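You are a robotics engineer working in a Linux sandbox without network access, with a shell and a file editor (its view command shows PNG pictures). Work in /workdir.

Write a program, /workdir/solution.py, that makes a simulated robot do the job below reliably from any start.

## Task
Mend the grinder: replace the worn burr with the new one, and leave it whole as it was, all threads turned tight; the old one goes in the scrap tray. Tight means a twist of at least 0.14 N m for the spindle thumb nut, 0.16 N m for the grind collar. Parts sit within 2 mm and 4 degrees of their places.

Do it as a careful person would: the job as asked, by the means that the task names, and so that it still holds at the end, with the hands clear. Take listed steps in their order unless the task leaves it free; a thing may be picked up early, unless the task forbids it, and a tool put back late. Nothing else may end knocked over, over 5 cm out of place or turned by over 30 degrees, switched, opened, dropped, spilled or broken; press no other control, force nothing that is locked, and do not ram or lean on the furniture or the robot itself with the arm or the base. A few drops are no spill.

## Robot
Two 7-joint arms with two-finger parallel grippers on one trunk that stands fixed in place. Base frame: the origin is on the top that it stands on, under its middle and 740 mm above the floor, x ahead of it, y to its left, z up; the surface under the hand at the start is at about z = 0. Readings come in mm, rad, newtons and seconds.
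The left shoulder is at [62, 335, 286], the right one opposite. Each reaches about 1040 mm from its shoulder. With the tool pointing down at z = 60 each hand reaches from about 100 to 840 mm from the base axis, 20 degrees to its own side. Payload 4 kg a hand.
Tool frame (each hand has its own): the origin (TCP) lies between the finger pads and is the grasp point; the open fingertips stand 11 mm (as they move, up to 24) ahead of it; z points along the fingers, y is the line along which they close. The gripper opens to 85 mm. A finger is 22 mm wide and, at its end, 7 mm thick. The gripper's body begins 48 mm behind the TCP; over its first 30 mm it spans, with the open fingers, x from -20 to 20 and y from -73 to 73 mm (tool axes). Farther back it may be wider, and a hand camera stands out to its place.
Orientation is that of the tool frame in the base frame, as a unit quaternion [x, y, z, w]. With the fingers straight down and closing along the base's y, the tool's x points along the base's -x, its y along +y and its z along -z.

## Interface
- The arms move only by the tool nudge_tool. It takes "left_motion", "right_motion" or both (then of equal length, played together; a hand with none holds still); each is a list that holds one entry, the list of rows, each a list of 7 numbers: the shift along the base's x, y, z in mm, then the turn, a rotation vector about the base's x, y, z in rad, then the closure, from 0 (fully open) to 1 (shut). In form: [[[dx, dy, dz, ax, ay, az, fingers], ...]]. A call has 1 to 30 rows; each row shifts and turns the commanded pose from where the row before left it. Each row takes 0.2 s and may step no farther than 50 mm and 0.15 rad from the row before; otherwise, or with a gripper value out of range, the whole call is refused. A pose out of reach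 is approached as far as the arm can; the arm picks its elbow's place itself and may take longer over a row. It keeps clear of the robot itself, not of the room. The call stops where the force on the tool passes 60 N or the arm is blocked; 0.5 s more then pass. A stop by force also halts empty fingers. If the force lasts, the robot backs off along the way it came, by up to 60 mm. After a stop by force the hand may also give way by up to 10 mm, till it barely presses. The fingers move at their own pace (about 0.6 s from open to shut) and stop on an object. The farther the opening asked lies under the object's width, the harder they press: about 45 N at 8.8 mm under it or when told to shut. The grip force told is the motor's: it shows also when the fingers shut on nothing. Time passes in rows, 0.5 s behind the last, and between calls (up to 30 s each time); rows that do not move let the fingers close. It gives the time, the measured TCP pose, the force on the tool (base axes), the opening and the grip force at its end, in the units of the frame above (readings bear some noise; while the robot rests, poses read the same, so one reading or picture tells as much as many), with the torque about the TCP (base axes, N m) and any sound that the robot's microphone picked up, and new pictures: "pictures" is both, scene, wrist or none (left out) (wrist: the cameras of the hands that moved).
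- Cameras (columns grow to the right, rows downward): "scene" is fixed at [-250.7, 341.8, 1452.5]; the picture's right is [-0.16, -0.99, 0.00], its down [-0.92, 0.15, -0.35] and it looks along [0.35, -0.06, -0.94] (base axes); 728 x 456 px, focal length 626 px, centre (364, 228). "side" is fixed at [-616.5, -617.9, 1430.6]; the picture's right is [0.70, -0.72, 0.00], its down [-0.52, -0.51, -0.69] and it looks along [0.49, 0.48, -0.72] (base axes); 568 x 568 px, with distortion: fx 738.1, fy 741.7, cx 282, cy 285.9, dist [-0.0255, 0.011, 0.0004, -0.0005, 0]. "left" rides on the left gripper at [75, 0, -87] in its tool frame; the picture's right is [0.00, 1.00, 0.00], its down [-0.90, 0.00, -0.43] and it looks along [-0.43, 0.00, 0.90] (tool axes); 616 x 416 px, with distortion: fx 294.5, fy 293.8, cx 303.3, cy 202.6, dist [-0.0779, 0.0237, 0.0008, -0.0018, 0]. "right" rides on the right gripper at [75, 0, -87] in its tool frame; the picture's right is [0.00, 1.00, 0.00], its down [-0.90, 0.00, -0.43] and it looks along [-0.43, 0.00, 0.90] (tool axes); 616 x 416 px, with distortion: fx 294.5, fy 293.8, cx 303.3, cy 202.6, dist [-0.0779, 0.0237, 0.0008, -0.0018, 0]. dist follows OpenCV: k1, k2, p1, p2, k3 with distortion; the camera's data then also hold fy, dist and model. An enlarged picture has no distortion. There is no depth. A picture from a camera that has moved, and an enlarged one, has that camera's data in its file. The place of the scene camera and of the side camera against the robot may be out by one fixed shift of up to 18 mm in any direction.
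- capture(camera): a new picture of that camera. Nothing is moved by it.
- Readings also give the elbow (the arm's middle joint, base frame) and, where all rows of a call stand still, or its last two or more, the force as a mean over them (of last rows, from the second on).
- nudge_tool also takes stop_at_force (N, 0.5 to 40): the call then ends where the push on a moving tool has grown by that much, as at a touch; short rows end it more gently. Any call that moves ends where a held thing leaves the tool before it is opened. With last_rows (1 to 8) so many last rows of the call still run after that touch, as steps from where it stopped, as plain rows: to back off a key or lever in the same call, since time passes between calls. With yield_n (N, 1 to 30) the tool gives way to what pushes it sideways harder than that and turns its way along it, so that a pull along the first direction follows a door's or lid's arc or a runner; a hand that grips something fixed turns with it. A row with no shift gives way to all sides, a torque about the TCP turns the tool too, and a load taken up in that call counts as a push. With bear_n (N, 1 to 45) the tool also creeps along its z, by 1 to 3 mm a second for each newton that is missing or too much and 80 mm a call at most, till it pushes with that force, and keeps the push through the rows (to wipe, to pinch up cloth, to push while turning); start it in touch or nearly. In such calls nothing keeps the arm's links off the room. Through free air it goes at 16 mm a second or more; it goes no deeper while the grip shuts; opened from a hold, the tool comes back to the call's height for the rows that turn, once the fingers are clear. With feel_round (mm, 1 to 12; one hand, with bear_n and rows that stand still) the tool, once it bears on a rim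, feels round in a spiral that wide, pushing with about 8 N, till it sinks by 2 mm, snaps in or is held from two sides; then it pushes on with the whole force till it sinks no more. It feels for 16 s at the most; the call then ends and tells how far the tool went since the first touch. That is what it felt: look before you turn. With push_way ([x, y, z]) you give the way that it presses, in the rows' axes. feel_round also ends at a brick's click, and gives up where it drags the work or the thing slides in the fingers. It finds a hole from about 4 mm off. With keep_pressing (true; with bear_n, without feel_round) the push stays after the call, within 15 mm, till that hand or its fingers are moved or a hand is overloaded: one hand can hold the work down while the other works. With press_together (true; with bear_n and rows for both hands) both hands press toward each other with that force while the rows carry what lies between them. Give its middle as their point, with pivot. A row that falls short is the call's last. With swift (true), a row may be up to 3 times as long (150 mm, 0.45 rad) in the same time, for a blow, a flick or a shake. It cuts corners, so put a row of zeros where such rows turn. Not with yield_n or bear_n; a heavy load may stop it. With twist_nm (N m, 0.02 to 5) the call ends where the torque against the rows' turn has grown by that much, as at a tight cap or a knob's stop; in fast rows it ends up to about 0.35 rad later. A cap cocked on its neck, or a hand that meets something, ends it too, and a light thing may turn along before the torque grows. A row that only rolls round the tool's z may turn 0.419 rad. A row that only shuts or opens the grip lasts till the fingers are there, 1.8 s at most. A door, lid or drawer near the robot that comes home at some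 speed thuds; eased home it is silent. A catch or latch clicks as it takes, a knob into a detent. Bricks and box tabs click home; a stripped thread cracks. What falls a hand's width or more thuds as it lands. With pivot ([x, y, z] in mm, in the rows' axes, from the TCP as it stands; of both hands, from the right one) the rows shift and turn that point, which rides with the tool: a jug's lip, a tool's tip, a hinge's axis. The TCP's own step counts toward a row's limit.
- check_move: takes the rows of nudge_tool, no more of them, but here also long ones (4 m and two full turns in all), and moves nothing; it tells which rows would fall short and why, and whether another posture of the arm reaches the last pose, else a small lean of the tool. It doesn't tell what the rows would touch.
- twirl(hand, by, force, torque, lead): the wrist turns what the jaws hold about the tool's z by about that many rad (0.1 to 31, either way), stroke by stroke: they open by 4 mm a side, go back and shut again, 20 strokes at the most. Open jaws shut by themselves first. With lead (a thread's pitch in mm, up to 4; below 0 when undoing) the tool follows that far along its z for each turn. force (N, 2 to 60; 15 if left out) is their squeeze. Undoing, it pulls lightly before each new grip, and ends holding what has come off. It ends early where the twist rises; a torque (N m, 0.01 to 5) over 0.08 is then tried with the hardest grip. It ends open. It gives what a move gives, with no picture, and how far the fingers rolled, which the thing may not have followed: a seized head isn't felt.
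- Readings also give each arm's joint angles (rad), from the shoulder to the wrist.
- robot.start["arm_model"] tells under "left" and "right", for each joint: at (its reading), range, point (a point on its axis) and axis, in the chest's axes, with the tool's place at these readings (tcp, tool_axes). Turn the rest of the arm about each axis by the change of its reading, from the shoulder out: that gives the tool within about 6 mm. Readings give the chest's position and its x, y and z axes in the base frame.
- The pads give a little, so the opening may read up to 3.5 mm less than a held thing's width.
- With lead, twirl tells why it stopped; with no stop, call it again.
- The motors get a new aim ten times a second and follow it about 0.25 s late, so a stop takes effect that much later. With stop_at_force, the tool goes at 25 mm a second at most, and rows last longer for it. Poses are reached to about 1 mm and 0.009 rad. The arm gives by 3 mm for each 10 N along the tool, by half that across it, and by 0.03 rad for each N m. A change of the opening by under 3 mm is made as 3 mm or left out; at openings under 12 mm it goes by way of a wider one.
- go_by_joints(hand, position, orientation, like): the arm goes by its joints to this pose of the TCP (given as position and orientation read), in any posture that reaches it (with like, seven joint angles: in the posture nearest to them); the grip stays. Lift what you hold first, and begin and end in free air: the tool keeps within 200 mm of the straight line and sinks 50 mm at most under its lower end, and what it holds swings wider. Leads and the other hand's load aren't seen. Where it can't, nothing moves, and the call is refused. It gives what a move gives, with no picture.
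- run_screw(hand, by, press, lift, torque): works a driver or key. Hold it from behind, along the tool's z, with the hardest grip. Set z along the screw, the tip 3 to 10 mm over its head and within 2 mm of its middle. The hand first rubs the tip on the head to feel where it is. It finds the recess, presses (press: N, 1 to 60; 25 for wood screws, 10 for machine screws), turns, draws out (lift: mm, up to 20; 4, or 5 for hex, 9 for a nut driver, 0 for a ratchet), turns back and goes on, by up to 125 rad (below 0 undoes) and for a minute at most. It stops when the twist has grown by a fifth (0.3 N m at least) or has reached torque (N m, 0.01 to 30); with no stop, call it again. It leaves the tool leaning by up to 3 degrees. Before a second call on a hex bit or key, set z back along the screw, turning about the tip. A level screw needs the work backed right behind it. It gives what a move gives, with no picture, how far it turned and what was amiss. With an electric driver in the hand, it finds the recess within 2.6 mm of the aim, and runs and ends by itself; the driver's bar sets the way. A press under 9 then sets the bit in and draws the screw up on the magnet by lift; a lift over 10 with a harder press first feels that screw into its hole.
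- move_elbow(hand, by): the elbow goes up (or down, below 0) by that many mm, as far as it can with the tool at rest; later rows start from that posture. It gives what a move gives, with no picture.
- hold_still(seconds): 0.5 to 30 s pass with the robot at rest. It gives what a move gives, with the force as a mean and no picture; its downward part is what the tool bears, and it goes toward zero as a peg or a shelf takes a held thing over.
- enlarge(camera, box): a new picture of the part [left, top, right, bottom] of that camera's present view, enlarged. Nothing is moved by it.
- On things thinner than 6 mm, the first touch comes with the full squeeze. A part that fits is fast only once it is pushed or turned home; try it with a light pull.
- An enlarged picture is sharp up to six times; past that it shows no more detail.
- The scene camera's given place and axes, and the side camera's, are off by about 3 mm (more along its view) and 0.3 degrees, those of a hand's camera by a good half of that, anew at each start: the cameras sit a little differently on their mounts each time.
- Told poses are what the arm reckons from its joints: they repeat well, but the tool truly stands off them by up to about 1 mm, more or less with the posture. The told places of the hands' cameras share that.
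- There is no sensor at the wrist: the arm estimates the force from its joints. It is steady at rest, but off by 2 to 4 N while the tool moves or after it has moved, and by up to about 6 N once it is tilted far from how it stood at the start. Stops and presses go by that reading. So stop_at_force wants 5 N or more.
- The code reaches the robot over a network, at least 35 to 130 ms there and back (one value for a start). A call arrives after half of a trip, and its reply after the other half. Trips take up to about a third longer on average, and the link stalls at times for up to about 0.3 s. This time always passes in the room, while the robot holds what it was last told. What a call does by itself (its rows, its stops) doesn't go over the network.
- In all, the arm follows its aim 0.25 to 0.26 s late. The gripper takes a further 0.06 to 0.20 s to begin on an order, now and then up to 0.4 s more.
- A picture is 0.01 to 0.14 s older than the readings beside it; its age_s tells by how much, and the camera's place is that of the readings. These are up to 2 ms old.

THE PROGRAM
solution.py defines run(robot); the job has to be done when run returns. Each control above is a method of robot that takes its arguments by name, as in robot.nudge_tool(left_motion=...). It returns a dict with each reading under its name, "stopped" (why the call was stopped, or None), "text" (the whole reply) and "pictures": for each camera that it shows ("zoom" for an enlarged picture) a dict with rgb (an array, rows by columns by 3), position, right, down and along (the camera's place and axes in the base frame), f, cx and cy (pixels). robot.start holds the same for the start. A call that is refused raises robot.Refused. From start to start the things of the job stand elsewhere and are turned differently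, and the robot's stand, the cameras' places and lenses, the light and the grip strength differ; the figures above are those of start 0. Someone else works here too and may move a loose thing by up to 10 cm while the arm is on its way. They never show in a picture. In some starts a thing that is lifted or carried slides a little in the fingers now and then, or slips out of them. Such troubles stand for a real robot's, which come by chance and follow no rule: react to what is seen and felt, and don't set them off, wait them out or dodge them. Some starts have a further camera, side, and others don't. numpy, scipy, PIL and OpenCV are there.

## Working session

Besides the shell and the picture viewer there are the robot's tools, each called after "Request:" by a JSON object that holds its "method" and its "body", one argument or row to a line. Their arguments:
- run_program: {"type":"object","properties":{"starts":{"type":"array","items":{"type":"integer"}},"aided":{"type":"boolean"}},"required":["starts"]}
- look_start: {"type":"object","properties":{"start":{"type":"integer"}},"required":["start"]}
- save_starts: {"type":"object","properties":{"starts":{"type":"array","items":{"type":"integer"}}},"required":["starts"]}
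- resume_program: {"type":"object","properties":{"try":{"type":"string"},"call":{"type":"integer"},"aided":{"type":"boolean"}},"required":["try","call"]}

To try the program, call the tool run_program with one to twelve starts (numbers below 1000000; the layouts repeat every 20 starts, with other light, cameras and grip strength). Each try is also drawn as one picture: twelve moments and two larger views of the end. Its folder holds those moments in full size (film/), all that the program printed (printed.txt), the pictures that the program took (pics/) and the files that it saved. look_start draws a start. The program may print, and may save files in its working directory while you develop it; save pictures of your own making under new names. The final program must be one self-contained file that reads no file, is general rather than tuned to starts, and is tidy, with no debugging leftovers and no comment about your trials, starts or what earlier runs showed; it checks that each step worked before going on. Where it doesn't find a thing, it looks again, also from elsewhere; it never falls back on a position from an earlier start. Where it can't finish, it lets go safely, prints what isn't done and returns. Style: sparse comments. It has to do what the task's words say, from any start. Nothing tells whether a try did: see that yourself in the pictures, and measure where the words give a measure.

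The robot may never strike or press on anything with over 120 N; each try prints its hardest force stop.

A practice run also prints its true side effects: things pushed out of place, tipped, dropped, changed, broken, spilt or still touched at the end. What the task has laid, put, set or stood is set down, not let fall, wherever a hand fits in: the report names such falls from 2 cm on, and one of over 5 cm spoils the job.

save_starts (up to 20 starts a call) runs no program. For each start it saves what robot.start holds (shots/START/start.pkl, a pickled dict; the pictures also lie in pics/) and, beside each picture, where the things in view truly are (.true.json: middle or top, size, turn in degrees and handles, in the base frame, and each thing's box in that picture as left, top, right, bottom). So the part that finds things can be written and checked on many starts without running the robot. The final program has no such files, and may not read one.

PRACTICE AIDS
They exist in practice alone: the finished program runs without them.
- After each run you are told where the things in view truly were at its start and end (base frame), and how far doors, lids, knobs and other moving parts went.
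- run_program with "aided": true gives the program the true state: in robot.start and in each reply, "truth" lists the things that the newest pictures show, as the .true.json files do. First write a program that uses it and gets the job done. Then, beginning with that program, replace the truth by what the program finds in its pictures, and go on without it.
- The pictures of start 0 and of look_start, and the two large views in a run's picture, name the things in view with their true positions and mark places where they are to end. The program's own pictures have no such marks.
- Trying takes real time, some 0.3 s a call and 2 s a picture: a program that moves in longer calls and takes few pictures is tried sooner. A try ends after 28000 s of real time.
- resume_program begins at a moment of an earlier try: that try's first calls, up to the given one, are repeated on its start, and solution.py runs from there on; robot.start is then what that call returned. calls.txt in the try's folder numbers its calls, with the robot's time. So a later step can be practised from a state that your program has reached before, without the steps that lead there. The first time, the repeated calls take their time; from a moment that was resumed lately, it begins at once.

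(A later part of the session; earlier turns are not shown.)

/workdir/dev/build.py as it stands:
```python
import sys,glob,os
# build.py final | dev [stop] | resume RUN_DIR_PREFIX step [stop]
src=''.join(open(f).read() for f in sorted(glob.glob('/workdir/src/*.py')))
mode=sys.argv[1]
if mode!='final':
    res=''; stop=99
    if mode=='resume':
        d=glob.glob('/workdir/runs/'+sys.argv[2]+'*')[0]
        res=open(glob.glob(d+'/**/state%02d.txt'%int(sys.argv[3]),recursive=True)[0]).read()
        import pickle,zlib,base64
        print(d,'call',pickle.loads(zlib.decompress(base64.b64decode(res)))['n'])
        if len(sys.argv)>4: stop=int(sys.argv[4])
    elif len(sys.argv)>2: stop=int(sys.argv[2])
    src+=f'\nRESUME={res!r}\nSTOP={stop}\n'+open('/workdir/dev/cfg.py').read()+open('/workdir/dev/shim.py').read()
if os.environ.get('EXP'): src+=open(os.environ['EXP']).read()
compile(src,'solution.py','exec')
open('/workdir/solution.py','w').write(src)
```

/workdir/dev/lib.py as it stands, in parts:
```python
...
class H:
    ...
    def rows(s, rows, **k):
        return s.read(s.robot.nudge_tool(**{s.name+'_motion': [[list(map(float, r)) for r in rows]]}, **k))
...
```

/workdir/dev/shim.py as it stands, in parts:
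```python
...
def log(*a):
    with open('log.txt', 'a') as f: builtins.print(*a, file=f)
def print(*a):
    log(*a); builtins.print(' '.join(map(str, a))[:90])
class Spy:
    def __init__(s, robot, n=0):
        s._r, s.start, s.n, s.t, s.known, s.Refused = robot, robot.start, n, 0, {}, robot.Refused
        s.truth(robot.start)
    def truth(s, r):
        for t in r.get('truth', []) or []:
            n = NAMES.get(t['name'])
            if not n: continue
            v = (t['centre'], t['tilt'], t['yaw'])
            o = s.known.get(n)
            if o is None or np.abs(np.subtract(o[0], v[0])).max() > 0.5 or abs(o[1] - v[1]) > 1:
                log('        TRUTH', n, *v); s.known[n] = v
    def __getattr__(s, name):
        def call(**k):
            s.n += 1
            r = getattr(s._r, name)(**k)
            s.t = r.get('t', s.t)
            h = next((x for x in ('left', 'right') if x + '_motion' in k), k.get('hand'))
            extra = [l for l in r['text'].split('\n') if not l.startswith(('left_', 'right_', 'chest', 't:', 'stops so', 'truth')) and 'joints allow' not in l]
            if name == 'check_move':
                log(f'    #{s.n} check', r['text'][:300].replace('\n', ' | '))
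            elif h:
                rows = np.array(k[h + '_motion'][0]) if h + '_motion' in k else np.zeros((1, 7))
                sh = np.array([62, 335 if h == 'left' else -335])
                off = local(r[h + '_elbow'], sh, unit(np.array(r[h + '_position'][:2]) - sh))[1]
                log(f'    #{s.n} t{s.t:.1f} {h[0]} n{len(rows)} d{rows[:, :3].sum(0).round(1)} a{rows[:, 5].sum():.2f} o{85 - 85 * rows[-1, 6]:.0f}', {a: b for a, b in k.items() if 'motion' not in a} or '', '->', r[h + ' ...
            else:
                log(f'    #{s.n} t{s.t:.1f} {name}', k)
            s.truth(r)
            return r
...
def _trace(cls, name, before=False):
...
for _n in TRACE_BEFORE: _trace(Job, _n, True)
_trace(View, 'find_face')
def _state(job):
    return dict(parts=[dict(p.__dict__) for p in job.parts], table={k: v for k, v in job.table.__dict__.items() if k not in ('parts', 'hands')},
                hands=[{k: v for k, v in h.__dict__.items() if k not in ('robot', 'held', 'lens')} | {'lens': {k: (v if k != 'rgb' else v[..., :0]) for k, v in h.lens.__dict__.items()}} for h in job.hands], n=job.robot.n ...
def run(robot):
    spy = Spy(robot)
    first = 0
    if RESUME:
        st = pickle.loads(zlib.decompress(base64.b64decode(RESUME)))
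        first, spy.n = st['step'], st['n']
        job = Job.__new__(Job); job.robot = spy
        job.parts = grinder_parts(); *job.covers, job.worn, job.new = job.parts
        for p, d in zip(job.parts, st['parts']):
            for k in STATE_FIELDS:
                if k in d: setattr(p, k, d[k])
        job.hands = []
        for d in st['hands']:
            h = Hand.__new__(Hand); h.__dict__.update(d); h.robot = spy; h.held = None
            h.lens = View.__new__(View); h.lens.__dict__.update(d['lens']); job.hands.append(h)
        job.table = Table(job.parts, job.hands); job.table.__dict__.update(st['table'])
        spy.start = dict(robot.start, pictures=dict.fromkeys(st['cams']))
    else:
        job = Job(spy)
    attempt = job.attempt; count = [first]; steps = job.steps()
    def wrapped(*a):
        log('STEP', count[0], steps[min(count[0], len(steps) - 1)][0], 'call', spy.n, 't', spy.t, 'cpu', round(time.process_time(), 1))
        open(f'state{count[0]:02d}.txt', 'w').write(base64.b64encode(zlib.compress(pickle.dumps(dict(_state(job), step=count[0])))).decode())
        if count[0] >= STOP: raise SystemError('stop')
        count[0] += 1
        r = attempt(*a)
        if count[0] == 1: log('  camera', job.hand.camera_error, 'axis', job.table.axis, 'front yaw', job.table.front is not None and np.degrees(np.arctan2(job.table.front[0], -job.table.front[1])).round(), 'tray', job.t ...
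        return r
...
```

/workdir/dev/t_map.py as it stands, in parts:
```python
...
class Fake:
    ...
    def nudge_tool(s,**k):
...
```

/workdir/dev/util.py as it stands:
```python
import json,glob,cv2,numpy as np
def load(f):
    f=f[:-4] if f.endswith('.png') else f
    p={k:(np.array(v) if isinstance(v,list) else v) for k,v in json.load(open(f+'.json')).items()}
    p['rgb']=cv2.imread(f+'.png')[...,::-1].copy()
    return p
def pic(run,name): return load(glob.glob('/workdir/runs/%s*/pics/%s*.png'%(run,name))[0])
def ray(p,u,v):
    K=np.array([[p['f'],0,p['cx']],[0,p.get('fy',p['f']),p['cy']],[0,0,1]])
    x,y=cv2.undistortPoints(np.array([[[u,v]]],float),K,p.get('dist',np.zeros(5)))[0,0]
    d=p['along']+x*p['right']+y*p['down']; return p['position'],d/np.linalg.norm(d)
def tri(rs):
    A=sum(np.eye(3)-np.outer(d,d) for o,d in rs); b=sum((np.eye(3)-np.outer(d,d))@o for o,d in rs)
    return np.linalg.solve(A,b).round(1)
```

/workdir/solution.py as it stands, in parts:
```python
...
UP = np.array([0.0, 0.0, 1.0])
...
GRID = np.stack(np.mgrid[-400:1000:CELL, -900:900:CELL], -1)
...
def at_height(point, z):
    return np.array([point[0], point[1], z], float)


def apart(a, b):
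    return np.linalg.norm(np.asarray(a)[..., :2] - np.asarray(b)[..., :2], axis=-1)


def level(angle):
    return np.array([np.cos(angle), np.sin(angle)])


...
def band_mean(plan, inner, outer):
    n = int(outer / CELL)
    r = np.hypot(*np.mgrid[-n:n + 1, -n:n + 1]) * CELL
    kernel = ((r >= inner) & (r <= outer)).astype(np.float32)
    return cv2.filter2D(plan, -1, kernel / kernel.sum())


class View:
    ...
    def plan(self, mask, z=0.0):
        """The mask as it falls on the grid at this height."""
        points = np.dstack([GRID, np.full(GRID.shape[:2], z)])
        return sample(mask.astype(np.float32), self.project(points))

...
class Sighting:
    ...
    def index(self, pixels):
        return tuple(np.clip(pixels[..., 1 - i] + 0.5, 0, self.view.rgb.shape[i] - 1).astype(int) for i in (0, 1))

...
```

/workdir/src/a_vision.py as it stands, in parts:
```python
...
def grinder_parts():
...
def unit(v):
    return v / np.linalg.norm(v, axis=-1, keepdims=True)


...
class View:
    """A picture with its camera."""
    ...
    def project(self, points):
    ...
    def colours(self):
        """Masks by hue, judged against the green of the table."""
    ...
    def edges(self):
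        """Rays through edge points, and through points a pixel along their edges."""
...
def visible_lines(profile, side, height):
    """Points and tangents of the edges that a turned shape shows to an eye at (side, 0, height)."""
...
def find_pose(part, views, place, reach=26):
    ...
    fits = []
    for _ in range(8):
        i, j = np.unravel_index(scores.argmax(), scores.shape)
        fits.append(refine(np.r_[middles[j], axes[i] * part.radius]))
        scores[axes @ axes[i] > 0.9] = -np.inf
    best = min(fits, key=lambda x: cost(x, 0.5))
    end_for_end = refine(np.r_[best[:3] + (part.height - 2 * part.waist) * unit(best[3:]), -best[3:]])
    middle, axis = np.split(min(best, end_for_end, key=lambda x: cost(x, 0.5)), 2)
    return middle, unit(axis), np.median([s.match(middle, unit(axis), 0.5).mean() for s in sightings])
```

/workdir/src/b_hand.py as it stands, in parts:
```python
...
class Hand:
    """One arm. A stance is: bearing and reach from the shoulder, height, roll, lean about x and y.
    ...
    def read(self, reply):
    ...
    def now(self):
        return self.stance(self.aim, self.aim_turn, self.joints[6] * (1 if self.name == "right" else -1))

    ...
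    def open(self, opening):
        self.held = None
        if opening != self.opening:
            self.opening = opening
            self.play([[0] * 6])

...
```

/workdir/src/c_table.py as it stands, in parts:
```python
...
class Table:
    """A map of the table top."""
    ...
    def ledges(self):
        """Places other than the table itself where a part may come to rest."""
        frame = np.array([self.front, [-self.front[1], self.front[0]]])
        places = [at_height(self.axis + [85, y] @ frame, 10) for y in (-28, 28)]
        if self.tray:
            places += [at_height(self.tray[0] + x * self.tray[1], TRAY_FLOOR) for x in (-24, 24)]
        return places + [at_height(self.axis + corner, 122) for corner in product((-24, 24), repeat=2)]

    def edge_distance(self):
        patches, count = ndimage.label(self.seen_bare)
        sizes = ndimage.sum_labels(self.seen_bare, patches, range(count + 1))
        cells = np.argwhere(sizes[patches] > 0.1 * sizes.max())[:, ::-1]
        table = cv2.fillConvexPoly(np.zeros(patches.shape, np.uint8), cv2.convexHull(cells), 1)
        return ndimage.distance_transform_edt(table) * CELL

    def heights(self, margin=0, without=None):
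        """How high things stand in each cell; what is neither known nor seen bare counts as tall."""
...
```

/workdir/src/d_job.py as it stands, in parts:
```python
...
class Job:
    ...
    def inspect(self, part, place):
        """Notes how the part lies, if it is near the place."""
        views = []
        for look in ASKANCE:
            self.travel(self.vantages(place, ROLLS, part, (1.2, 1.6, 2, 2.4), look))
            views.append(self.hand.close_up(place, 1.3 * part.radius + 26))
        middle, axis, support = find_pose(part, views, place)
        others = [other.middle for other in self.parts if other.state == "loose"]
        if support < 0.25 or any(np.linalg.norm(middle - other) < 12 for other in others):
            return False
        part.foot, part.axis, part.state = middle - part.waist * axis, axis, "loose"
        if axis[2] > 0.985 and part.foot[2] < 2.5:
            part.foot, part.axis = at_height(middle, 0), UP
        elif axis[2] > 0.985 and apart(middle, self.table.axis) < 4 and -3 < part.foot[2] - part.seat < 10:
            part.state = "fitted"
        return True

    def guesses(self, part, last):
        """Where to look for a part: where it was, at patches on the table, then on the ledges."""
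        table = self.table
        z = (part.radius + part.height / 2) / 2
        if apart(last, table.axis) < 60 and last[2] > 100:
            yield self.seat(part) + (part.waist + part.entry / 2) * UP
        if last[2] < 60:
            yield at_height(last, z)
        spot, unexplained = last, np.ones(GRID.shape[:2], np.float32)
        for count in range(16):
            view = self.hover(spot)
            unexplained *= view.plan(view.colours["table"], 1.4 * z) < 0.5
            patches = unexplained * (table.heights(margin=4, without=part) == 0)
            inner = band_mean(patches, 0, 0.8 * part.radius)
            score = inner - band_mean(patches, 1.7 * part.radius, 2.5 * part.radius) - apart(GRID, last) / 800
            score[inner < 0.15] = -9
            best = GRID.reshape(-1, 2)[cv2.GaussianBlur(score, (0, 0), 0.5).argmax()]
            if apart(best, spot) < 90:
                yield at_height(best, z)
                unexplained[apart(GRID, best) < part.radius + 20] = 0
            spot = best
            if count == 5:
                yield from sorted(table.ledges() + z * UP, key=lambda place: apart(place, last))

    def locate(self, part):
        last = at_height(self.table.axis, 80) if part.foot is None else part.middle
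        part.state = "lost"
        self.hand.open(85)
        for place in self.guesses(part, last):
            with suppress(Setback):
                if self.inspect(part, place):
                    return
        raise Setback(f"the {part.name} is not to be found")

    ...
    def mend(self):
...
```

```bash
cd /workdir && cat > dev/cfg.py <<'E'
TRACE_AFTER = ['measure', 'choose_roll', 'tighten', 'sits_right', 'is_scrapped', 'landing']
TRACE_BEFORE = ['grasp', 'unscrew', 'screw_on', 'set_down', 'hover', 'put_on', 'park', 'pick_up', 'scrap', 'locate', 'fetch', 'inspect', 'make_room']
STATE_FIELDS = ['foot', 'state', 'axis']
DROP = 0
E
python3 - <<'E'
s=open('dev/shim.py').read()
s=s.replace("_trace(View, 'find_face')\n","""_trace(View, 'find_face')
_find_pose = find_pose; SPY = []
def find_pose(part, views, place):
    r = _find_pose(part, views, place); spy = SPY[0]; t = spy.known.get(part.name)
    c = r[0] + (part.height / 2 - part.waist) * r[1]
    log('  POSE', spy.n, part.name, 'at', place.round(), '->', c.round(1), 'tilt', round(np.degrees(np.arccos(r[1][2]))), 'head', round(np.degrees(np.arctan2(r[1][1], r[1][0]))), 'sup', round(r[2], 2), 'truth', t, 'err', t and round(np.linalg.norm(c - t[0]), 1))
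    pickle.dump(dict(part=part.name, place=place, truth=t, r=r, views=[dict(rgb=v.rgb.astype(np.uint8), origin=v.origin, axes=v.axes, f=v.f, c=v.c, dist=v.dist) for v in views]), open(f'insp{spy.n:04d}.pkl', 'wb'))
    return r
_grip = Hand.grip
def _g(self, part, width, rest=0.0):
    if np.abs(self.now()[4:]).max() > 0.1 or rest: log('  GRIP', part.name, 'width', width, 'stance', self.now(), 'rest', round(rest, 2), 'joints', self.joints)
    return _grip(self, part, width, rest)
Hand.grip = _g
""")
s=s.replace("""            s.n += 1
""","""            job = s.__dict__.get('job'); hd = job and job.hand
            if DROP and name == 'nudge_tool' and hd:
                if not (hd.held and hd.held.state == 'held'): s.fuse = None
                elif len(k) == 1 and not s.busy:
                    if s.fuse is None: s.fuse = s.rng.integers(1, 20) if s.rng.random() < DROP and s.drops < 1 else 9999
                    key = hd.name + '_motion'; rows = k[key][0]
                    if s.fuse < len(rows):
                        s.busy = True; s.drops += 1; shut = rows[0][6]; wide = max(1 - (hd.width + 5) / 85, 0)
                        log('DROP', hd.held.name)
                        s.nudge_tool(**{key: [rows[:max(s.fuse - 2, 0)] + [r[:6] + [wide] for r in rows[max(s.fuse - 2, 0):s.fuse + 1]]]})
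                        r = s.nudge_tool(**{key: [[[0] * 6 + [shut]]]})
                        s.busy = False; s.fuse = 9999
                        return dict(r, stopped='dropped for practice')
                    s.fuse -= len(rows)
            s.n += 1
""")
s=s.replace("        s.truth(robot.start)\n","        s.truth(robot.start); SPY.append(s); s.fuse = None; s.busy = False; s.drops = 0; s.rng = np.random.default_rng()\n")
s=s.replace("    attempt = job.attempt;","    spy.job = job; attempt = job.attempt;").replace("        count[0] += 1\n","        count[0] += 1; spy.drops = 0\n")
s=s.replace("h.robot = spy; h.held = None","h.robot = spy; h.held = None; h.rest_pitch = 0")
open('dev/shim.py','w').write(s)
s=open('dev/build.py').read()
s=s.replace("if os.environ.get('EXP')","if os.environ.get('DROP'): src+='DROP = '+os.environ['DROP']+'\\n'\nif os.environ.get('EXP')")
open('dev/build.py','w').write(s)
E
cat > dev/e_lying.py <<'E'

def experiment(job, spy):
    h = job.hand; h.read(spy._r.start); h.aim, h.aim_turn = h.at, h.turn; h.opening = 85; h.camera_error[2] = 1.1; spy.n = 430
    job.mend()
E
EXP=dev/e_lying.py python3 dev/build.py resume 021_start45 7; tail -1 runs/022_start45/calls.txt | cut -c1-100
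```

```text
/workdir/runs/021_start45 call 258
430 654.0 s enlarge
```

Request:
{"method": "resume_program", "body": {
  "try": "022_start45",
  "call": 430,
  "aided": true
}}

```text
start 45: the program ran to its end; ended at 825 s after 160 calls; force stops 0; side effects: none; picture: runs/023_start45/film.png
truly, at the start (base frame, mm): new burr middle [233.0, -6.0, 11.0], turned 176.0 degrees; amber bean hopper middle [341.0, 191.0, 179.0], turned -79.0 degrees; timber hopper lid middle [341.0, 191.0, 215.0], turned -79.0 degrees; grind collar middle [341.0, 191.0, 139.0], turned -79.0 degrees; decaf scrap top [407.0, -92.0, 4.0], turned -79.0 degrees; decaf grinder body middle [319.0, 187.0, 79.0], turned -79.0 degrees
truly, at the end (base frame, mm): new burr middle [341.0, 191.0, 137.0], turned 144.0 degrees; outer burr ring middle [283.0, -58.0, 24.0], turned -129.0 degrees; amber bean hopper middle [562.0, -42.0, 28.0], turned -149.0 degrees; timber hopper lid middle [473.0, 69.0, 29.0], turned 45.0 degrees; spindle thumb nut middle [536.0, -152.0, 10.0], turned 20.0 degrees; grind collar middle [313.0, 38.0, 30.0], turned -124.0 degrees; worn burr middle [404.0, -96.0, 15.0], turned -105.0 degrees; decaf scrap top [407.0, -92.0, 4.0], turned -79.0 degrees; decaf grinder body middle [319.0, 187.0, 79.0], turned -79.0 degrees; scrap tray middle [407.0, -92.0, 13.0], turned -79.0 degrees
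ne 915, in take
    self.fetch(part)
    ~~~~~~~~~~^^^^^^
  File "solution.py", line 1267, in g
    r = f(self, *a, **k)
  File "solution.py", line 948, in fetch
    cost += sum((turn * failed.inv()).magnitude() < 0.3 for failed in self.failed_grips)
                                                                      ^^^^^^^^^^^^^^^^^
AttributeError: 'Job' object has no attribute 'failed_grips'
```

```bash
cd /workdir && grep "POSE\|STEP\|> hover\|Setback" runs/023*/log.txt | cut -c1-200; sed -i 's/job = Job.__new__(Job); job.robot = spy/job = Job.__new__(Job); job.robot = spy; job.failed_grips = []/' dev/shim.py; python3 dev/build.py resume 023 8
```

```text
STEP 7 fit the new burr call 430 t 0 cpu 0.5
STEP 8 fit the nut call 457 t 682.8 cpu 3.0
  POSE 473 nut at [408.  36.   9.] -> [419.    8.7  33.6] tilt 123 head 84 sup -0.28 truth ([536.0, -152.0, 10.0], 90, 20.0) err 200.1
  > hover ([407.6  36.    7.5])
  POSE 487 nut at [456.  60.   9.] -> [473.7  69.6  18.7] tilt 64 head -40 sup 0.12 truth ([536.0, -152.0, 10.0], 90, 20.0) err 230.4
  > hover ([456.  60.])
  > hover ([280.  24.])
  > hover ([484.  88.])
  > hover ([580. -84.])
  POSE 508 nut at [588. -52.   9.] -> [567.7 -43.6 -20.3] tilt 80 head -151 sup 0.18 truth ([536.0, -152.0, 10.0], 90, 20.0) err 117.0
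  > hover ([588. -52.])
  POSE 520 nut at [404. -68.  13.] -> [402.9 -92.6  17.8] tilt 157 head 97 sup 0.18 truth ([536.0, -152.0, 10.0], 90, 20.0) err 146.0
  POSE 530 nut at [365. 167. 131.] -> [345.3 183.7 120.7] tilt 21 head 118 sup 0.12 truth ([536.0, -152.0, 10.0], 90, 20.0) err 401.6
  POSE 539 nut at [ 413. -115.   13.] -> [404.  -99.6  18.8] tilt 162 head -94 sup 0.15 truth ([536.0, -152.0, 10.0], 90, 20.0) err 142.3
  POSE 549 nut at [317. 167. 131.] -> [335.4 180.5 120.6] tilt 149 head 169 sup 0.09 truth ([536.0, -152.0, 10.0], 90, 20.0) err 403.8
  POSE 558 nut at [262. 149.  19.] -> [250.4 121.2  13.6] tilt 73 head -80 sup -0.03 truth ([536.0, -152.0, 10.0], 90, 20.0) err 395.2
  POSE 568 nut at [365. 215. 131.] -> [339.1 191.7 105.8] tilt 158 head -162 sup 0.16 truth ([536.0, -152.0, 10.0], 90, 20.0) err 407.5
  POSE 577 nut at [317. 215. 131.] -> [338.6 190.5 141.8] tilt 15 head 25 sup 0.16 truth ([536.0, -152.0, 10.0], 90, 20.0) err 416.7
  POSE 589 nut at [252. 204.  19.] -> [232.8 221.4  16.3] tilt 101 head 102 sup 0.31 truth ([536.0, -152.0, 10.0], 90, 20.0) err 481.0
/workdir/runs/023_start45 call 457
```

```bash
cd /workdir && cat > dev/insp.py <<'E'
import sys,pickle,time; sys.path.insert(0,'dev')
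from util import *
exec(open('/workdir/src/a_vision.py').read())
np.set_printoptions(suppress=True,precision=2,linewidth=200)
P={p.name:p for p in grinder_parts()}
def case(f):
    d=pickle.load(open(f,'rb')); vs=[]
    for w in d['views']:
        v=View.__new__(View); v.__dict__.update(w); v.rgb=v.rgb.astype(np.float32); vs.append(v)
    d['views']=vs; return d
def overlay(d,m,a,sc=.55,edges=True):
    part=P[d['part']]; ims=[]
    for v in d['views']:
        im=(255*(v.rgb/255)**0.6).astype(np.uint8)[...,::-1].copy()
        if edges:
            for u,w in np.rint(v.project(v.origin+v.edges[0])).astype(int): im[min(w,im.shape[0]-1),min(u,im.shape[1]-1)]=(255,255,0)
        foot=m-part.waist*a; eye=v.origin-foot; side=unit(eye-(eye@a)*a); fr=np.array([side,np.cross(a,side),a])
        for u,w in v.project(foot+visible_lines(part.profile,*np.round(fr[::2]@eye/8)*8)[0]@fr): cv2.circle(im,(round(u),round(w)),2,(0,0,255),-1)
        ims.append(cv2.resize(im,(int(616*sc),int(416*sc)),interpolation=cv2.INTER_AREA))
    return np.hstack(ims)
if __name__=='__main__' and len(sys.argv)>1:
    rows=[]
    for a in sys.argv[1:]:
        r,n=a.split(':'); d=case(glob.glob('/workdir/runs/%s*/insp%04d.pkl'%(r,int(n)))[0]); rows.append(overlay(d,*d['r'][:2],.7 if len(sys.argv)<4 else .55))
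    cv2.imwrite('/workdir/v/f.png',np.vstack(rows))
E
python3 dev/insp.py 023:589 023:520
```

```text
(no output)
```

View /workdir/v/f.png

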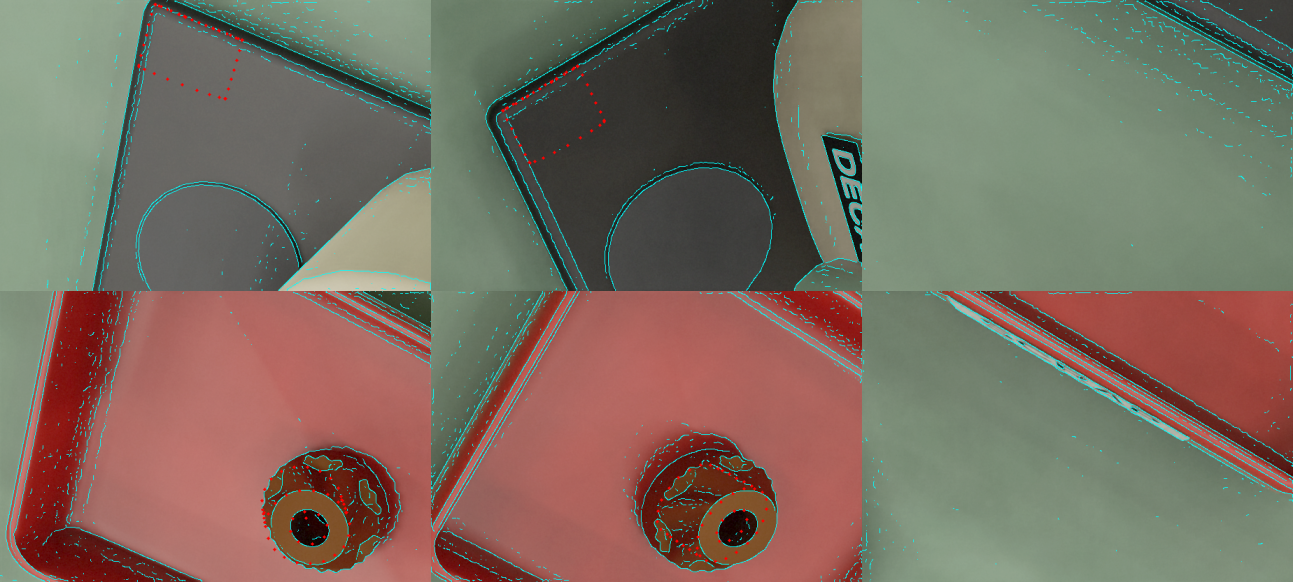

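```bash
cd /workdir && sed -i 's/^ASKANCE = .*/ASKANCE = ((60, -68, 72), (0, 0, 72), (60, 68, 72))/; s/if support < 0.25 or any/if support < 0.28 or any/' src/d_job.py && sed -i 's/np.median(\[s.match(middle, unit(axis), 0.5).mean()/np.mean([s.match(middle, unit(axis), 0.5).mean()/' src/a_vision.py && python3 dev/build.py resume 023 8; cat > dev/rec.sh <<'E'
#!/bin/bash
for f in /workdir/runs/$1*/log.txt; do echo "== $f"; grep "POSE\|STEP\|> hover\|Setback\|DROP\|GRIP\|make_room\|Not done\|mended\|Error" $f | sed 's/  */ /g; s/\.0,/,/g; s/\.0\]/]/g; s/ cpu.*//' | cut -c1-${W:-170}; done
E
chmod +x dev/rec.sh
```

```text
/workdir/runs/023_start45 call 457
```

Request:
{"method": "resume_program", "body": {
  "try": "023_start45",
  "call": 457,
  "aided": true
}}

```text
start 45: the program ran to its end; ended at 2674 s after 1736 calls; force stops 0; side effects: none; picture: runs/024_start45/film.png
truly, at the start (base frame, mm): new burr middle [233.0, -6.0, 11.0], turned 176.0 degrees; amber bean hopper middle [341.0, 191.0, 179.0], turned -79.0 degrees; timber hopper lid middle [341.0, 191.0, 215.0], turned -79.0 degrees; grind collar middle [341.0, 191.0, 139.0], turned -79.0 degrees; decaf scrap top [407.0, -92.0, 4.0], turned -79.0 degrees; decaf grinder body middle [319.0, 187.0, 79.0], turned -79.0 degrees
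truly, at the end (base frame, mm): new burr middle [341.0, 191.0, 137.0], turned 144.0 degrees; outer burr ring middle [283.0, -58.0, 24.0], turned -129.0 degrees; amber bean hopper middle [562.0, -42.0, 28.0], turned -149.0 degrees; timber hopper lid middle [473.0, 69.0, 29.0], turned 45.0 degrees; spindle thumb nut middle [536.0, -152.0, 10.0], turned 20.0 degrees; grind collar middle [313.0, 38.0, 30.0], turned -124.0 degrees; worn burr middle [404.0, -96.0, 15.0], turned -105.0 degrees; decaf scrap top [407.0, -92.0, 4.0], turned -79.0 degrees; scrap tray middle [407.0, -92.0, 13.0], turned -79.0 degrees; decaf grinder body middle [319.0, 187.0, 79.0], turned -79.0 degrees
Setback: the nut is not to be found
Setback: the nut is not to be found
Setback: the nut is not to be found
Setback: the nut is not to be found
Setback: the nut is not to be found
Setback: the nut is not to be found
Setback: the nut is not to be found
Setback: the nut is not to be found
Not done: fit the nut, fit the ring, fit the collar, fit the hopper, fit the lid, check th
```

```bash
cd /workdir && dev/rec.sh 024 | head -120
```

```text
== /workdir/runs/024_start45/log.txt
STEP 8 fit the nut call 457 t 0
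 POSE 473 nut at [408. 36. 9.] -> [423.6 4.3 33.7] tilt 59 head -81 sup 0.0 truth ([536, -152, 10], 90, 20.0) err 194.0
 > hover ([407.6 36. 7.5])
 POSE 486 nut at [456. 60. 9.] -> [478.2 65.8 31.7] tilt 89 head -44 sup 0.16 truth ([536, -152, 10], 90, 20.0) err 226.4
 > hover ([456. 60.])
 POSE 500 nut at [484. 88. 9.] -> [478.3 82.1 12. ] tilt 157 head -152 sup 0.07 truth ([536, -152, 10], 90, 20.0) err 241.1
 > hover ([484. 88.])
 > hover ([280. 24.])
 > hover ([580. -84.])
 POSE 519 nut at [588. -52. 9.] -> [564. -48.3 -17.9] tilt 78 head -152 sup 0.17 truth ([536, -152, 10], 90, 20.0) err 111.0
 > hover ([588. -52.])
 POSE 531 nut at [572. -16. 9.] -> [558.7 -21.8 25.3] tilt 105 head 28 sup 0.16 truth ([536, -152, 10], 90, 20.0) err 133.0
 POSE 540 nut at [404. -68. 13.] -> [400.6 -94.8 20.2] tilt 162 head 161 sup 0.23 truth ([536, -152, 10], 90, 20.0) err 147.3
 POSE 549 nut at [365. 167. 131.] -> [342.7 190. 141.7] tilt 13 head 141 sup 0.21 truth ([536, -152, 10], 90, 20.0) err 414.3
 POSE 559 nut at [ 413. -115. 13.] -> [400.9 -95.1 18.3] tilt 22 head -24 sup 0.16 truth ([536, -152, 10], 90, 20.0) err 146.9
 POSE 568 nut at [317. 167. 131.] -> [339.2 179.7 118.3] tilt 32 head 93 sup 0.17 truth ([536, -152, 10], 90, 20.0) err 400.6
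 POSE 579 nut at [262. 149. 19.] -> [256.2 121.1 5.5] tilt 69 head -80 sup 0.13 truth ([536, -152, 10], 90, 20.0) err 391.0
 POSE 589 nut at [365. 215. 131.] -> [348.9 198.3 119.2] tilt 111 head 25 sup 0.14 truth ([536, -152, 10], 90, 20.0) err 411.9
 POSE 598 nut at [317. 215. 131.] -> [336.7 190.8 140.2] tilt 31 head 16 sup 0.23 truth ([536, -152, 10], 90, 20.0) err 417.4
 POSE 612 nut at [252. 204. 19.] -> [231.7 217.1 12.9] tilt 79 head 11 sup 0.17 truth ([536, -152, 10], 90, 20.0) err 478.4
 > hover ([572. -16.])
 > hover ([336. 328.])
 POSE 631 nut at [336. 328. 9.] -> [337. 323.5 27. ] tilt 90 head -88 sup 0.16 truth ([536, -152, 10], 90, 20.0) err 515.8
 > hover ([336. 328.])
 POSE 649 nut at [376. 328. 9.] -> [347.2 322.8 -0.1] tilt 89 head -90 sup 0.02 truth ([536, -152, 10], 90, 20.0) err 511.1
 > hover ([376. 328.])
 > hover ([776. 4.])
 > hover ([776. 4.])
 > hover ([772. 204.])
 > hover ([764. 44.])
 > hover ([764. 44.])
 > hover ([772. 204.])
Setback: the nut is not to be found
 POSE 690 nut at [408. 36. 9.] -> [417.6 9.9 34.9] tilt 124 head 102 sup -0.06 truth ([536, -152, 10], 90, 20.0) err 202.1
 > hover ([407.6 36. 7.5])
 POSE 703 nut at [456. 60. 9.] -> [479.5 68. 35.6] tilt 91 head 136 sup 0.13 truth ([536, -152, 10], 90, 20.0) err 228.6
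 > hover ([456. 60.])
 POSE 717 nut at [480. 88. 9.] -> [478. 65.2 27.5] tilt 89 head -43 sup 0.2 truth ([536, -152, 10], 90, 20.0) err 225.5
 > hover ([480. 88.])
 > hover ([280. 24.])
 > hover ([580. -84.])
 POSE 736 nut at [588. -52. 9.] -> [563.8 -45.1 -11.9] tilt 103 head 27 sup 0.15 truth ([536, -152, 10], 90, 20.0) err 112.6
 > hover ([588. -52.])
 POSE 748 nut at [572. -16. 9.] -> [558.8 -22.2 24.7] tilt 75 head -151 sup 0.16 truth ([536, -152, 10], 90, 20.0) err 132.7
 POSE 757 nut at [404. -68. 13.] -> [400.7 -94.8 19.4] tilt 18 head -23 sup 0.25 truth ([536, -152, 10], 90, 20.0) err 147.1
 POSE 766 nut at [365. 167. 131.] -> [338.3 189.2 143.2] tilt 24 head 36 sup 0.23 truth ([536, -152, 10], 90, 20.0) err 416.2
 POSE 776 nut at [ 413. -115. 13.] -> [404.6 -99. 20.5] tilt 16 head 105 sup 0.18 truth ([536, -152, 10], 90, 20.0) err 142.1
 POSE 785 nut at [317. 167. 131.] -> [337.5 182.3 118.8] tilt 159 head -118 sup 0.2 truth ([536, -152, 10], 90, 20.0) err 403.7
 POSE 796 nut at [262. 149. 19.] -> [234.1 126.1 1. ] tilt 106 head -169 sup 0.1 truth ([536, -152, 10], 90, 20.0) err 410.6
 POSE 806 nut at [365. 215. 131.] -> [349.7 200.4 139.9] tilt 113 head 161 sup 0.16 truth ([536, -152, 10], 90, 20.0) err 419.3
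 POSE 815 nut at [317. 215. 131.] -> [338.6 190.9 141. ] tilt 14 head 5 sup 0.25 truth ([536, -152, 10], 90, 20.0) err 416.7
 POSE 829 nut at [252. 204. 19.] -> [229.4 218.9 6.6] tilt 80 head 11 sup 0.15 truth ([536, -152, 10], 90, 20.0) err 481.3
 > hover ([572. -16.])
 > hover ([336. 328.])
 POSE 848 nut at [336. 328. 9.] -> [336. 323.3 25.1] tilt 90 head -88 sup 0.14 truth ([536, -152, 10], 90, 20.0) err 515.9
 > hover ([336. 328.])
 POSE 866 nut at [376. 328. 9.] -> [350.2 322.6 15.1] tilt 89 head 90 sup 0.02 truth ([536, -152, 10], 90, 20.0) err 509.7
 > hover ([376. 328.])
 > hover ([776. 4.])
 > hover ([776. 4.])
 > hover ([772. 204.])
 > hover ([764. 44.])
 > hover ([764. 44.])
 > hover ([772. 204.])
Setback: the nut is not to be found
 POSE 907 nut at [408. 36. 9.] -> [424.6 3.6 31.6] tilt 59 head -78 sup 0.01 truth ([536, -152, 10], 90, 20.0) err 192.5
 > hover ([407.6 36. 7.5])
 POSE 920 nut at [456. 60. 9.] -> [477.5 65.3 27.7] tilt 92 head -44 sup 0.19 truth ([536, -152, 10], 90, 20.0) err 225.8
 > hover ([456. 60.])
 POSE 934 nut at [484. 88. 9.] -> [479.7 67.8 30. ] tilt 90 head 136 sup 0.14 truth ([536, -152, 10], 90, 20.0) err 227.8
 > hover ([484. 88.])
 > hover ([280. 24.])
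 > hover ([580. -84.])
 POSE 953 nut at [588. -52. 9.] -> [581.6 -51.3 8.3] tilt 95 head 29 sup 0.15 truth ([536, -152, 10], 90, 20.0) err 110.6
 > hover ([588. -52.])
 POSE 965 nut at [572. -16. 9.] -> [556.7 -23.2 16.5] tilt 75 head -151 sup 0.21 truth ([536, -152, 10], 90, 20.0) err 130.6
 POSE 974 nut at [404. -68. 13.] -> [404. -92.9 19.2] tilt 18 head -96 sup 0.23 truth ([536, -152, 10], 90, 20.0) err 145.0
 POSE 983 nut at [365. 167. 131.] -> [338.7 189.2 143.4] tilt 23 head 35 sup 0.25 truth ([536, -152, 10], 90, 20.0) err 416.1
 POSE 993 nut at [ 413. -115. 13.] -> [406.3 -99. 17.3] tilt 24 head 144 sup 0.15 truth ([536, -152, 10], 90, 20.0) err 140.3
 POSE 1002 nut at [317. 167. 131.] -> [337.4 182.1 119.3] tilt 21 head 53 sup 0.17 truth ([536, -152, 10], 90, 20.0) err 403.7
 POSE 1013 nut at [262. 149. 19.] -> [250.8 125. 10.6] tilt 75 head 11 sup 0.15 truth ([536, -152, 10], 90, 20.0) err 397.6
 POSE 1023 nut at [365. 215. 131.] -> [347. 200.7 129.6] tilt 5 head 107 sup 0.13 truth ([536, -152, 10], 90, 20.0) err 417.7
 POSE 1032 nut at [317. 215. 131.] -> [337. 191.7 141.1] tilt 26 head -2 sup 0.23 truth ([536, -152, 10], 90, 20.0) err 418.3
 POSE 1046 nut at [252. 204. 19.] -> [228.3 213. 2.2] tilt 81 head 11 sup 0.13 truth ([536, -152, 10], 90, 20.0) err 477.5
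 > hover ([572. -16.])
 > hover ([336. 328.])
 POSE 1065 nut at [336. 328. 9.] -> [340.1 323.7 33.4] tilt 90 head -88 sup 0.14 truth ([536, -152, 10], 90, 20.0) err 515.0
 > hover ([336. 328.])
 POSE 1083 nut at [376. 328. 9.] -> [349.7 323.4 24.1] tilt 89 head -90 sup 0.03 truth ([536, -152, 10], 90, 20.0) err 510.8
 > hover ([376. 328.])
 > hover ([776. 4.])
 > hover ([776. 4.])
 > hover ([772. 204.])
 > hover ([764. 44.])
 > hover ([764. 44.])
 > hover ([772. 204.])
Setback: the nut is not to be found
 POSE 1124 nut at [408. 36. 9.] -> [421.8 6.8 34.9] tilt 124 head 83 sup -0.07 truth ([536, -152, 10], 90, 20.0) err 197.2
 > hover ([407.6 36. 7.5])
 POSE 1137 nut at [456. 60. 9.] -> [478. 66.2 29.2] tilt 90 head -43 sup 0.2 truth ([536, -152, 10], 90, 20.0) err 226.6
 > hover ([456. 60.])
 POSE 1151 nut at [484. 88. 9.] -> [479.4 67.7 27.4] tilt 90 head -43 sup 0.13 truth ([536, -152, 10], 90, 20.0) err 227.5
 > hover ([484. 88.])
 > hover ([280. 24.])
 > hover ([580. -84.])
 POSE 1170 nut at [588. -52. 9.] -> [564.1 -46.7 -14. ] tilt 102 head 28 sup 0.16 truth ([536, -152, 10], 90, 20.0) err 111.6
 > hover ([588. -52.])
 POSE 1182 nut at [572. -16. 9.] -> [556.9 -22.8 17.9] tilt 104 head 30 sup 0.17 truth ([536, -152, 10], 90, 20.0) err 131.2
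 POSE 1191 nut at [404. -68. 13.] -> [400.4 -95.2 19.8] tilt 17 head -19 sup 0.26 truth ([536, -152, 10], 90, 20.0) err 147.3
 POSE 1200 nut at [365. 167. 131.] -> [342.7 191.3 141.7] tilt 7 head -175 sup 0.24 truth ([536, -152, 10], 90, 20.0) err 415.4
 POSE 1210 nut at [ 413. -115. 13.] -> [406.5 -97.8 18.9] tilt 162 head -29 sup 0.15 truth ([536, -152, 10], 90, 20.0) err 140.7
 POSE 1219 nut at [317. 167. 131.] -> [338.2 182. 122.5] tilt 154 head -107 sup 0.17 truth ([536, -152, 10], 90, 20.0) err 404.2
 POSE 1230 nut at [262. 149. 19.] -> [248.8 123.3 7.5] tilt 104 head -170 sup 0.13 truth ([536, -152, 10], 90, 20.0) err 397.8
 POSE 1240 nut at [365. 215. 131.] -> [344.8 201.9 125.2] tilt 29 head -14 sup 0.17 truth ([536, -152, 10], 90, 20.0) err 418.5
 POSE 1249 nut at [317. 215. 131.] -> [336.6 190.4 140.5] tilt 152 head -177 sup 0.21 truth ([536, -152, 10], 90, 20.0) err 417.1
 POSE 1263 nut at [252. 204. 19.] -> [229.4 218.8 7.5] tilt 100 head -170 sup 0.12 truth ([536, -152, 10], 90, 20.0) err 481.1
 > hover ([572. -16.])
 > hover ([336. 328.])
 POSE 1282 nut at [336. 328. 9.] -> [337.6 323.5 28.4] tilt 90 head -89 sup 0.17 truth ([536, -152, 10], 90, 20.0) err 515.5
```

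```bash
cd /workdir && python3 - <<'E'
import sys; sys.argv=['x']
exec(open('dev/insp.py').read())
fs=sorted(glob.glob('runs/024*/pics/*_right.png'),key=lambda f:int(f.split('/')[-1].split('_')[0]))[:6]
ims=[]
for f in fs:
    v=View(load(f)); u,w=v.project(np.array([536,-152,10.])); print(f[-14:],round(u),round(w))
    if not(0<u<616 and 0<w<416): continue
    a=cv2.getRectSubPix(v.rgb.astype(np.uint8)[...,::-1].copy(),(50,50),(u,w)); m=cv2.getRectSubPix(v.colours['table'].astype(np.uint8)*255,(50,50),(u,w))
    e=np.zeros((416,616),np.uint8); px=np.clip(np.rint(v.project(v.origin+v.edges[0])).astype(int),0,[615,415]); e[px[:,1],px[:,0]]=255
    full=v.rgb.astype(np.uint8)[...,::-1].copy(); full[e>0]=(255,255,0)
    e=cv2.getRectSubPix(e,(50,50),(u,w))
    ims.append(cv2.resize(np.vstack([a,np.dstack([m]*3),np.dstack([e]*3)]),(140,416),interpolation=cv2.INTER_NEAREST))
cv2.imwrite('v/f.png',np.hstack(ims+[full]))
E
```

```text
/531_right.png 472 166
/544_right.png 454 194
/560_right.png 448 220
/563_right.png 544 142
/566_right.png 335 178
/578_right.png 351 195
```

View /workdir/v/f.png

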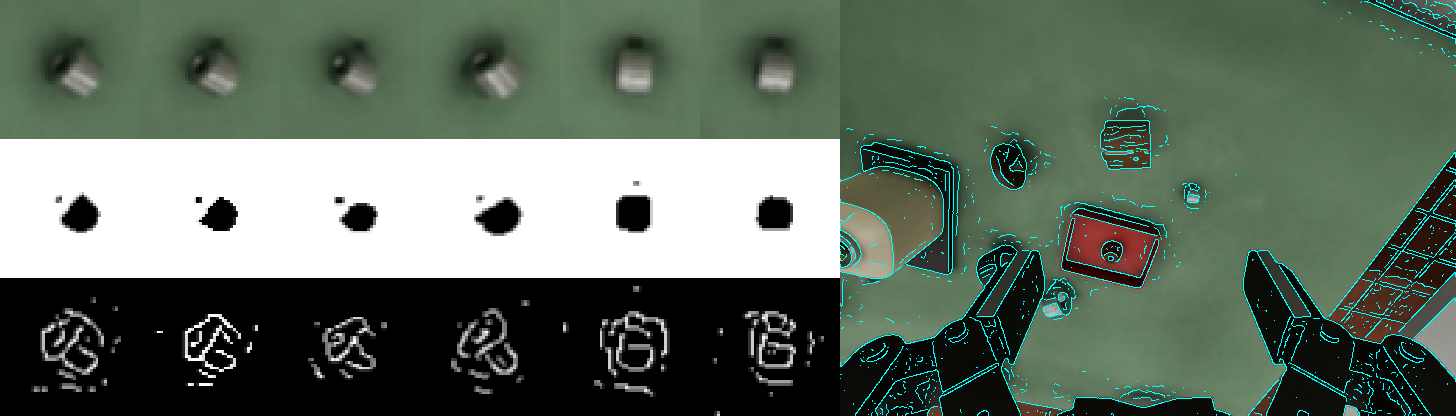

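```bash
cd /workdir && python3 - <<'E'
s=open('src/d_job.py').read()
a=s.index("        spot, unexplained = last"); b=s.index("    def locate(")
s=s[:a]+'''        spots = [last[:2] + 80 * level(angle) for angle in (0, 2.1, 4.2)]
        unexplained = np.ones(GRID.shape[:2], np.float32)
        for count in range(14):
            for view in map(self.hover, spots):
                unexplained *= view.plan(ndimage.binary_erosion(view.colours["table"], iterations=4), 1.4 * z) < 0.5
            best = table.likeliest_patch(unexplained, part, last)
            if apart(spots, best).min() < 150:
                yield at_height(best, z)
                unexplained[apart(GRID, best) < part.radius + 25] = 0
            spots = [best]
            if count == 3:
                yield from sorted(table.ledges() + z * UP, key=lambda place: apart(place, last))

'''+s[b:]
open('src/d_job.py','w').write(s)
s=open('src/c_table.py').read()
s=s.replace('''    def edge_distance(self):''','''    def likeliest_patch(self, unexplained, part, near):
        """The middle of the patch that is most like the part and belongs to nothing known."""
        patches = unexplained * (self.heights(margin=8, without=part) == 0)
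        inner = band_mean(patches, 0, 0.9 * part.radius)
        score = inner - 1.5 * band_mean(patches, part.radius + 20, part.radius + 30) - apart(GRID, near) / 800
        score = cv2.GaussianBlur(score, (0, 0), 0.7) - (inner < 0.15)
        return GRID.reshape(-1, 2)[score.argmax()]

    def edge_distance(self):''')
open('src/c_table.py','w').write(s)
E
python3 dev/build.py final; cat > dev/t_patch.py <<'E'
import sys,pickle,zlib,base64; sys.path.insert(0,'dev')
from util import *
exec(open('solution.py').read())
st=pickle.loads(zlib.decompress(base64.b64decode(open('runs/024_start45/state08.txt').read())))
parts=grinder_parts()
for p,d in zip(parts,st['parts']): p.foot,p.state=d['foot'],d['state']
hands=[]
for d in st['hands']: h=Hand.__new__(Hand); h.__dict__.update(d); hands.append(h)
t=Table(parts,hands); t.__dict__.update(st['table'])
fs=sorted(glob.glob('runs/024*/pics/*_right.png'),key=lambda f:int(f.split('/')[-1].split('_')[0]))
for part in parts[:5]:
    last=part.foot; part.state='lost'; z=(part.radius+part.height/2)/2; un=np.ones(GRID.shape[:2],np.float32)
    for f in (fs[0],fs[2],fs[3]):
        v=View(load(f)); un*=v.plan(ndimage.binary_erosion(v.colours['table'],iterations=4),1.4*z)<.5
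    out=[]
    for k in range(5):
        b=t.likeliest_patch(un,part,last); un[apart(GRID,b)<part.radius+25]=0; out.append(b)
    print(part.name,*out); part.state='loose'
E
python3 dev/t_patch.py; sed -i 's/^    job.mend()/    job.covers[0].foot = np.array([473, 69, 0.]); job.covers[1].foot = np.array([562, -42, 0.]); job.mend()/' dev/e_lying.py; sed -i 's/for _ in range(8):\n            try/X/' src/d_job.py
cat > dev/e_lying.py <<'E'

def experiment(job, spy):
    job.mend()
E
python3 - <<'E'
s=open('/workdir/dev/shim.py').read()
s=s.replace("def print(*a):\n","SAID = []\ndef print(*a):\n    SAID.append(a)\n    if SAID.count(a) > (1 if 'not to be found' in a[0] else 30): log(*a); builtins.print('dev abort', *a); raise SystemError\n")
open('/workdir/dev/shim.py','w').write(s)
E
python3 dev/build.py resume 023 8
```

```text
lid [472.  68.] [356. 320.] [748.  40.] [284. 260.] [588. -68.]
hopper [560. -44.] [748.  36.] [ 780. -136.] [776. -40.] [364. 312.]
collar [312.  36.] [-56. -72.] [360. 316.] [-72.  68.] [284. 260.]
ring [284. -60.] [-44. -64.] [-72.  56.] [-88. 132.] [ -24. -172.]
nut [ 536. -156.] [592. -80.] [344. 320.] [452.  60.] [252. 260.]
/workdir/runs/023_start45 call 457
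```

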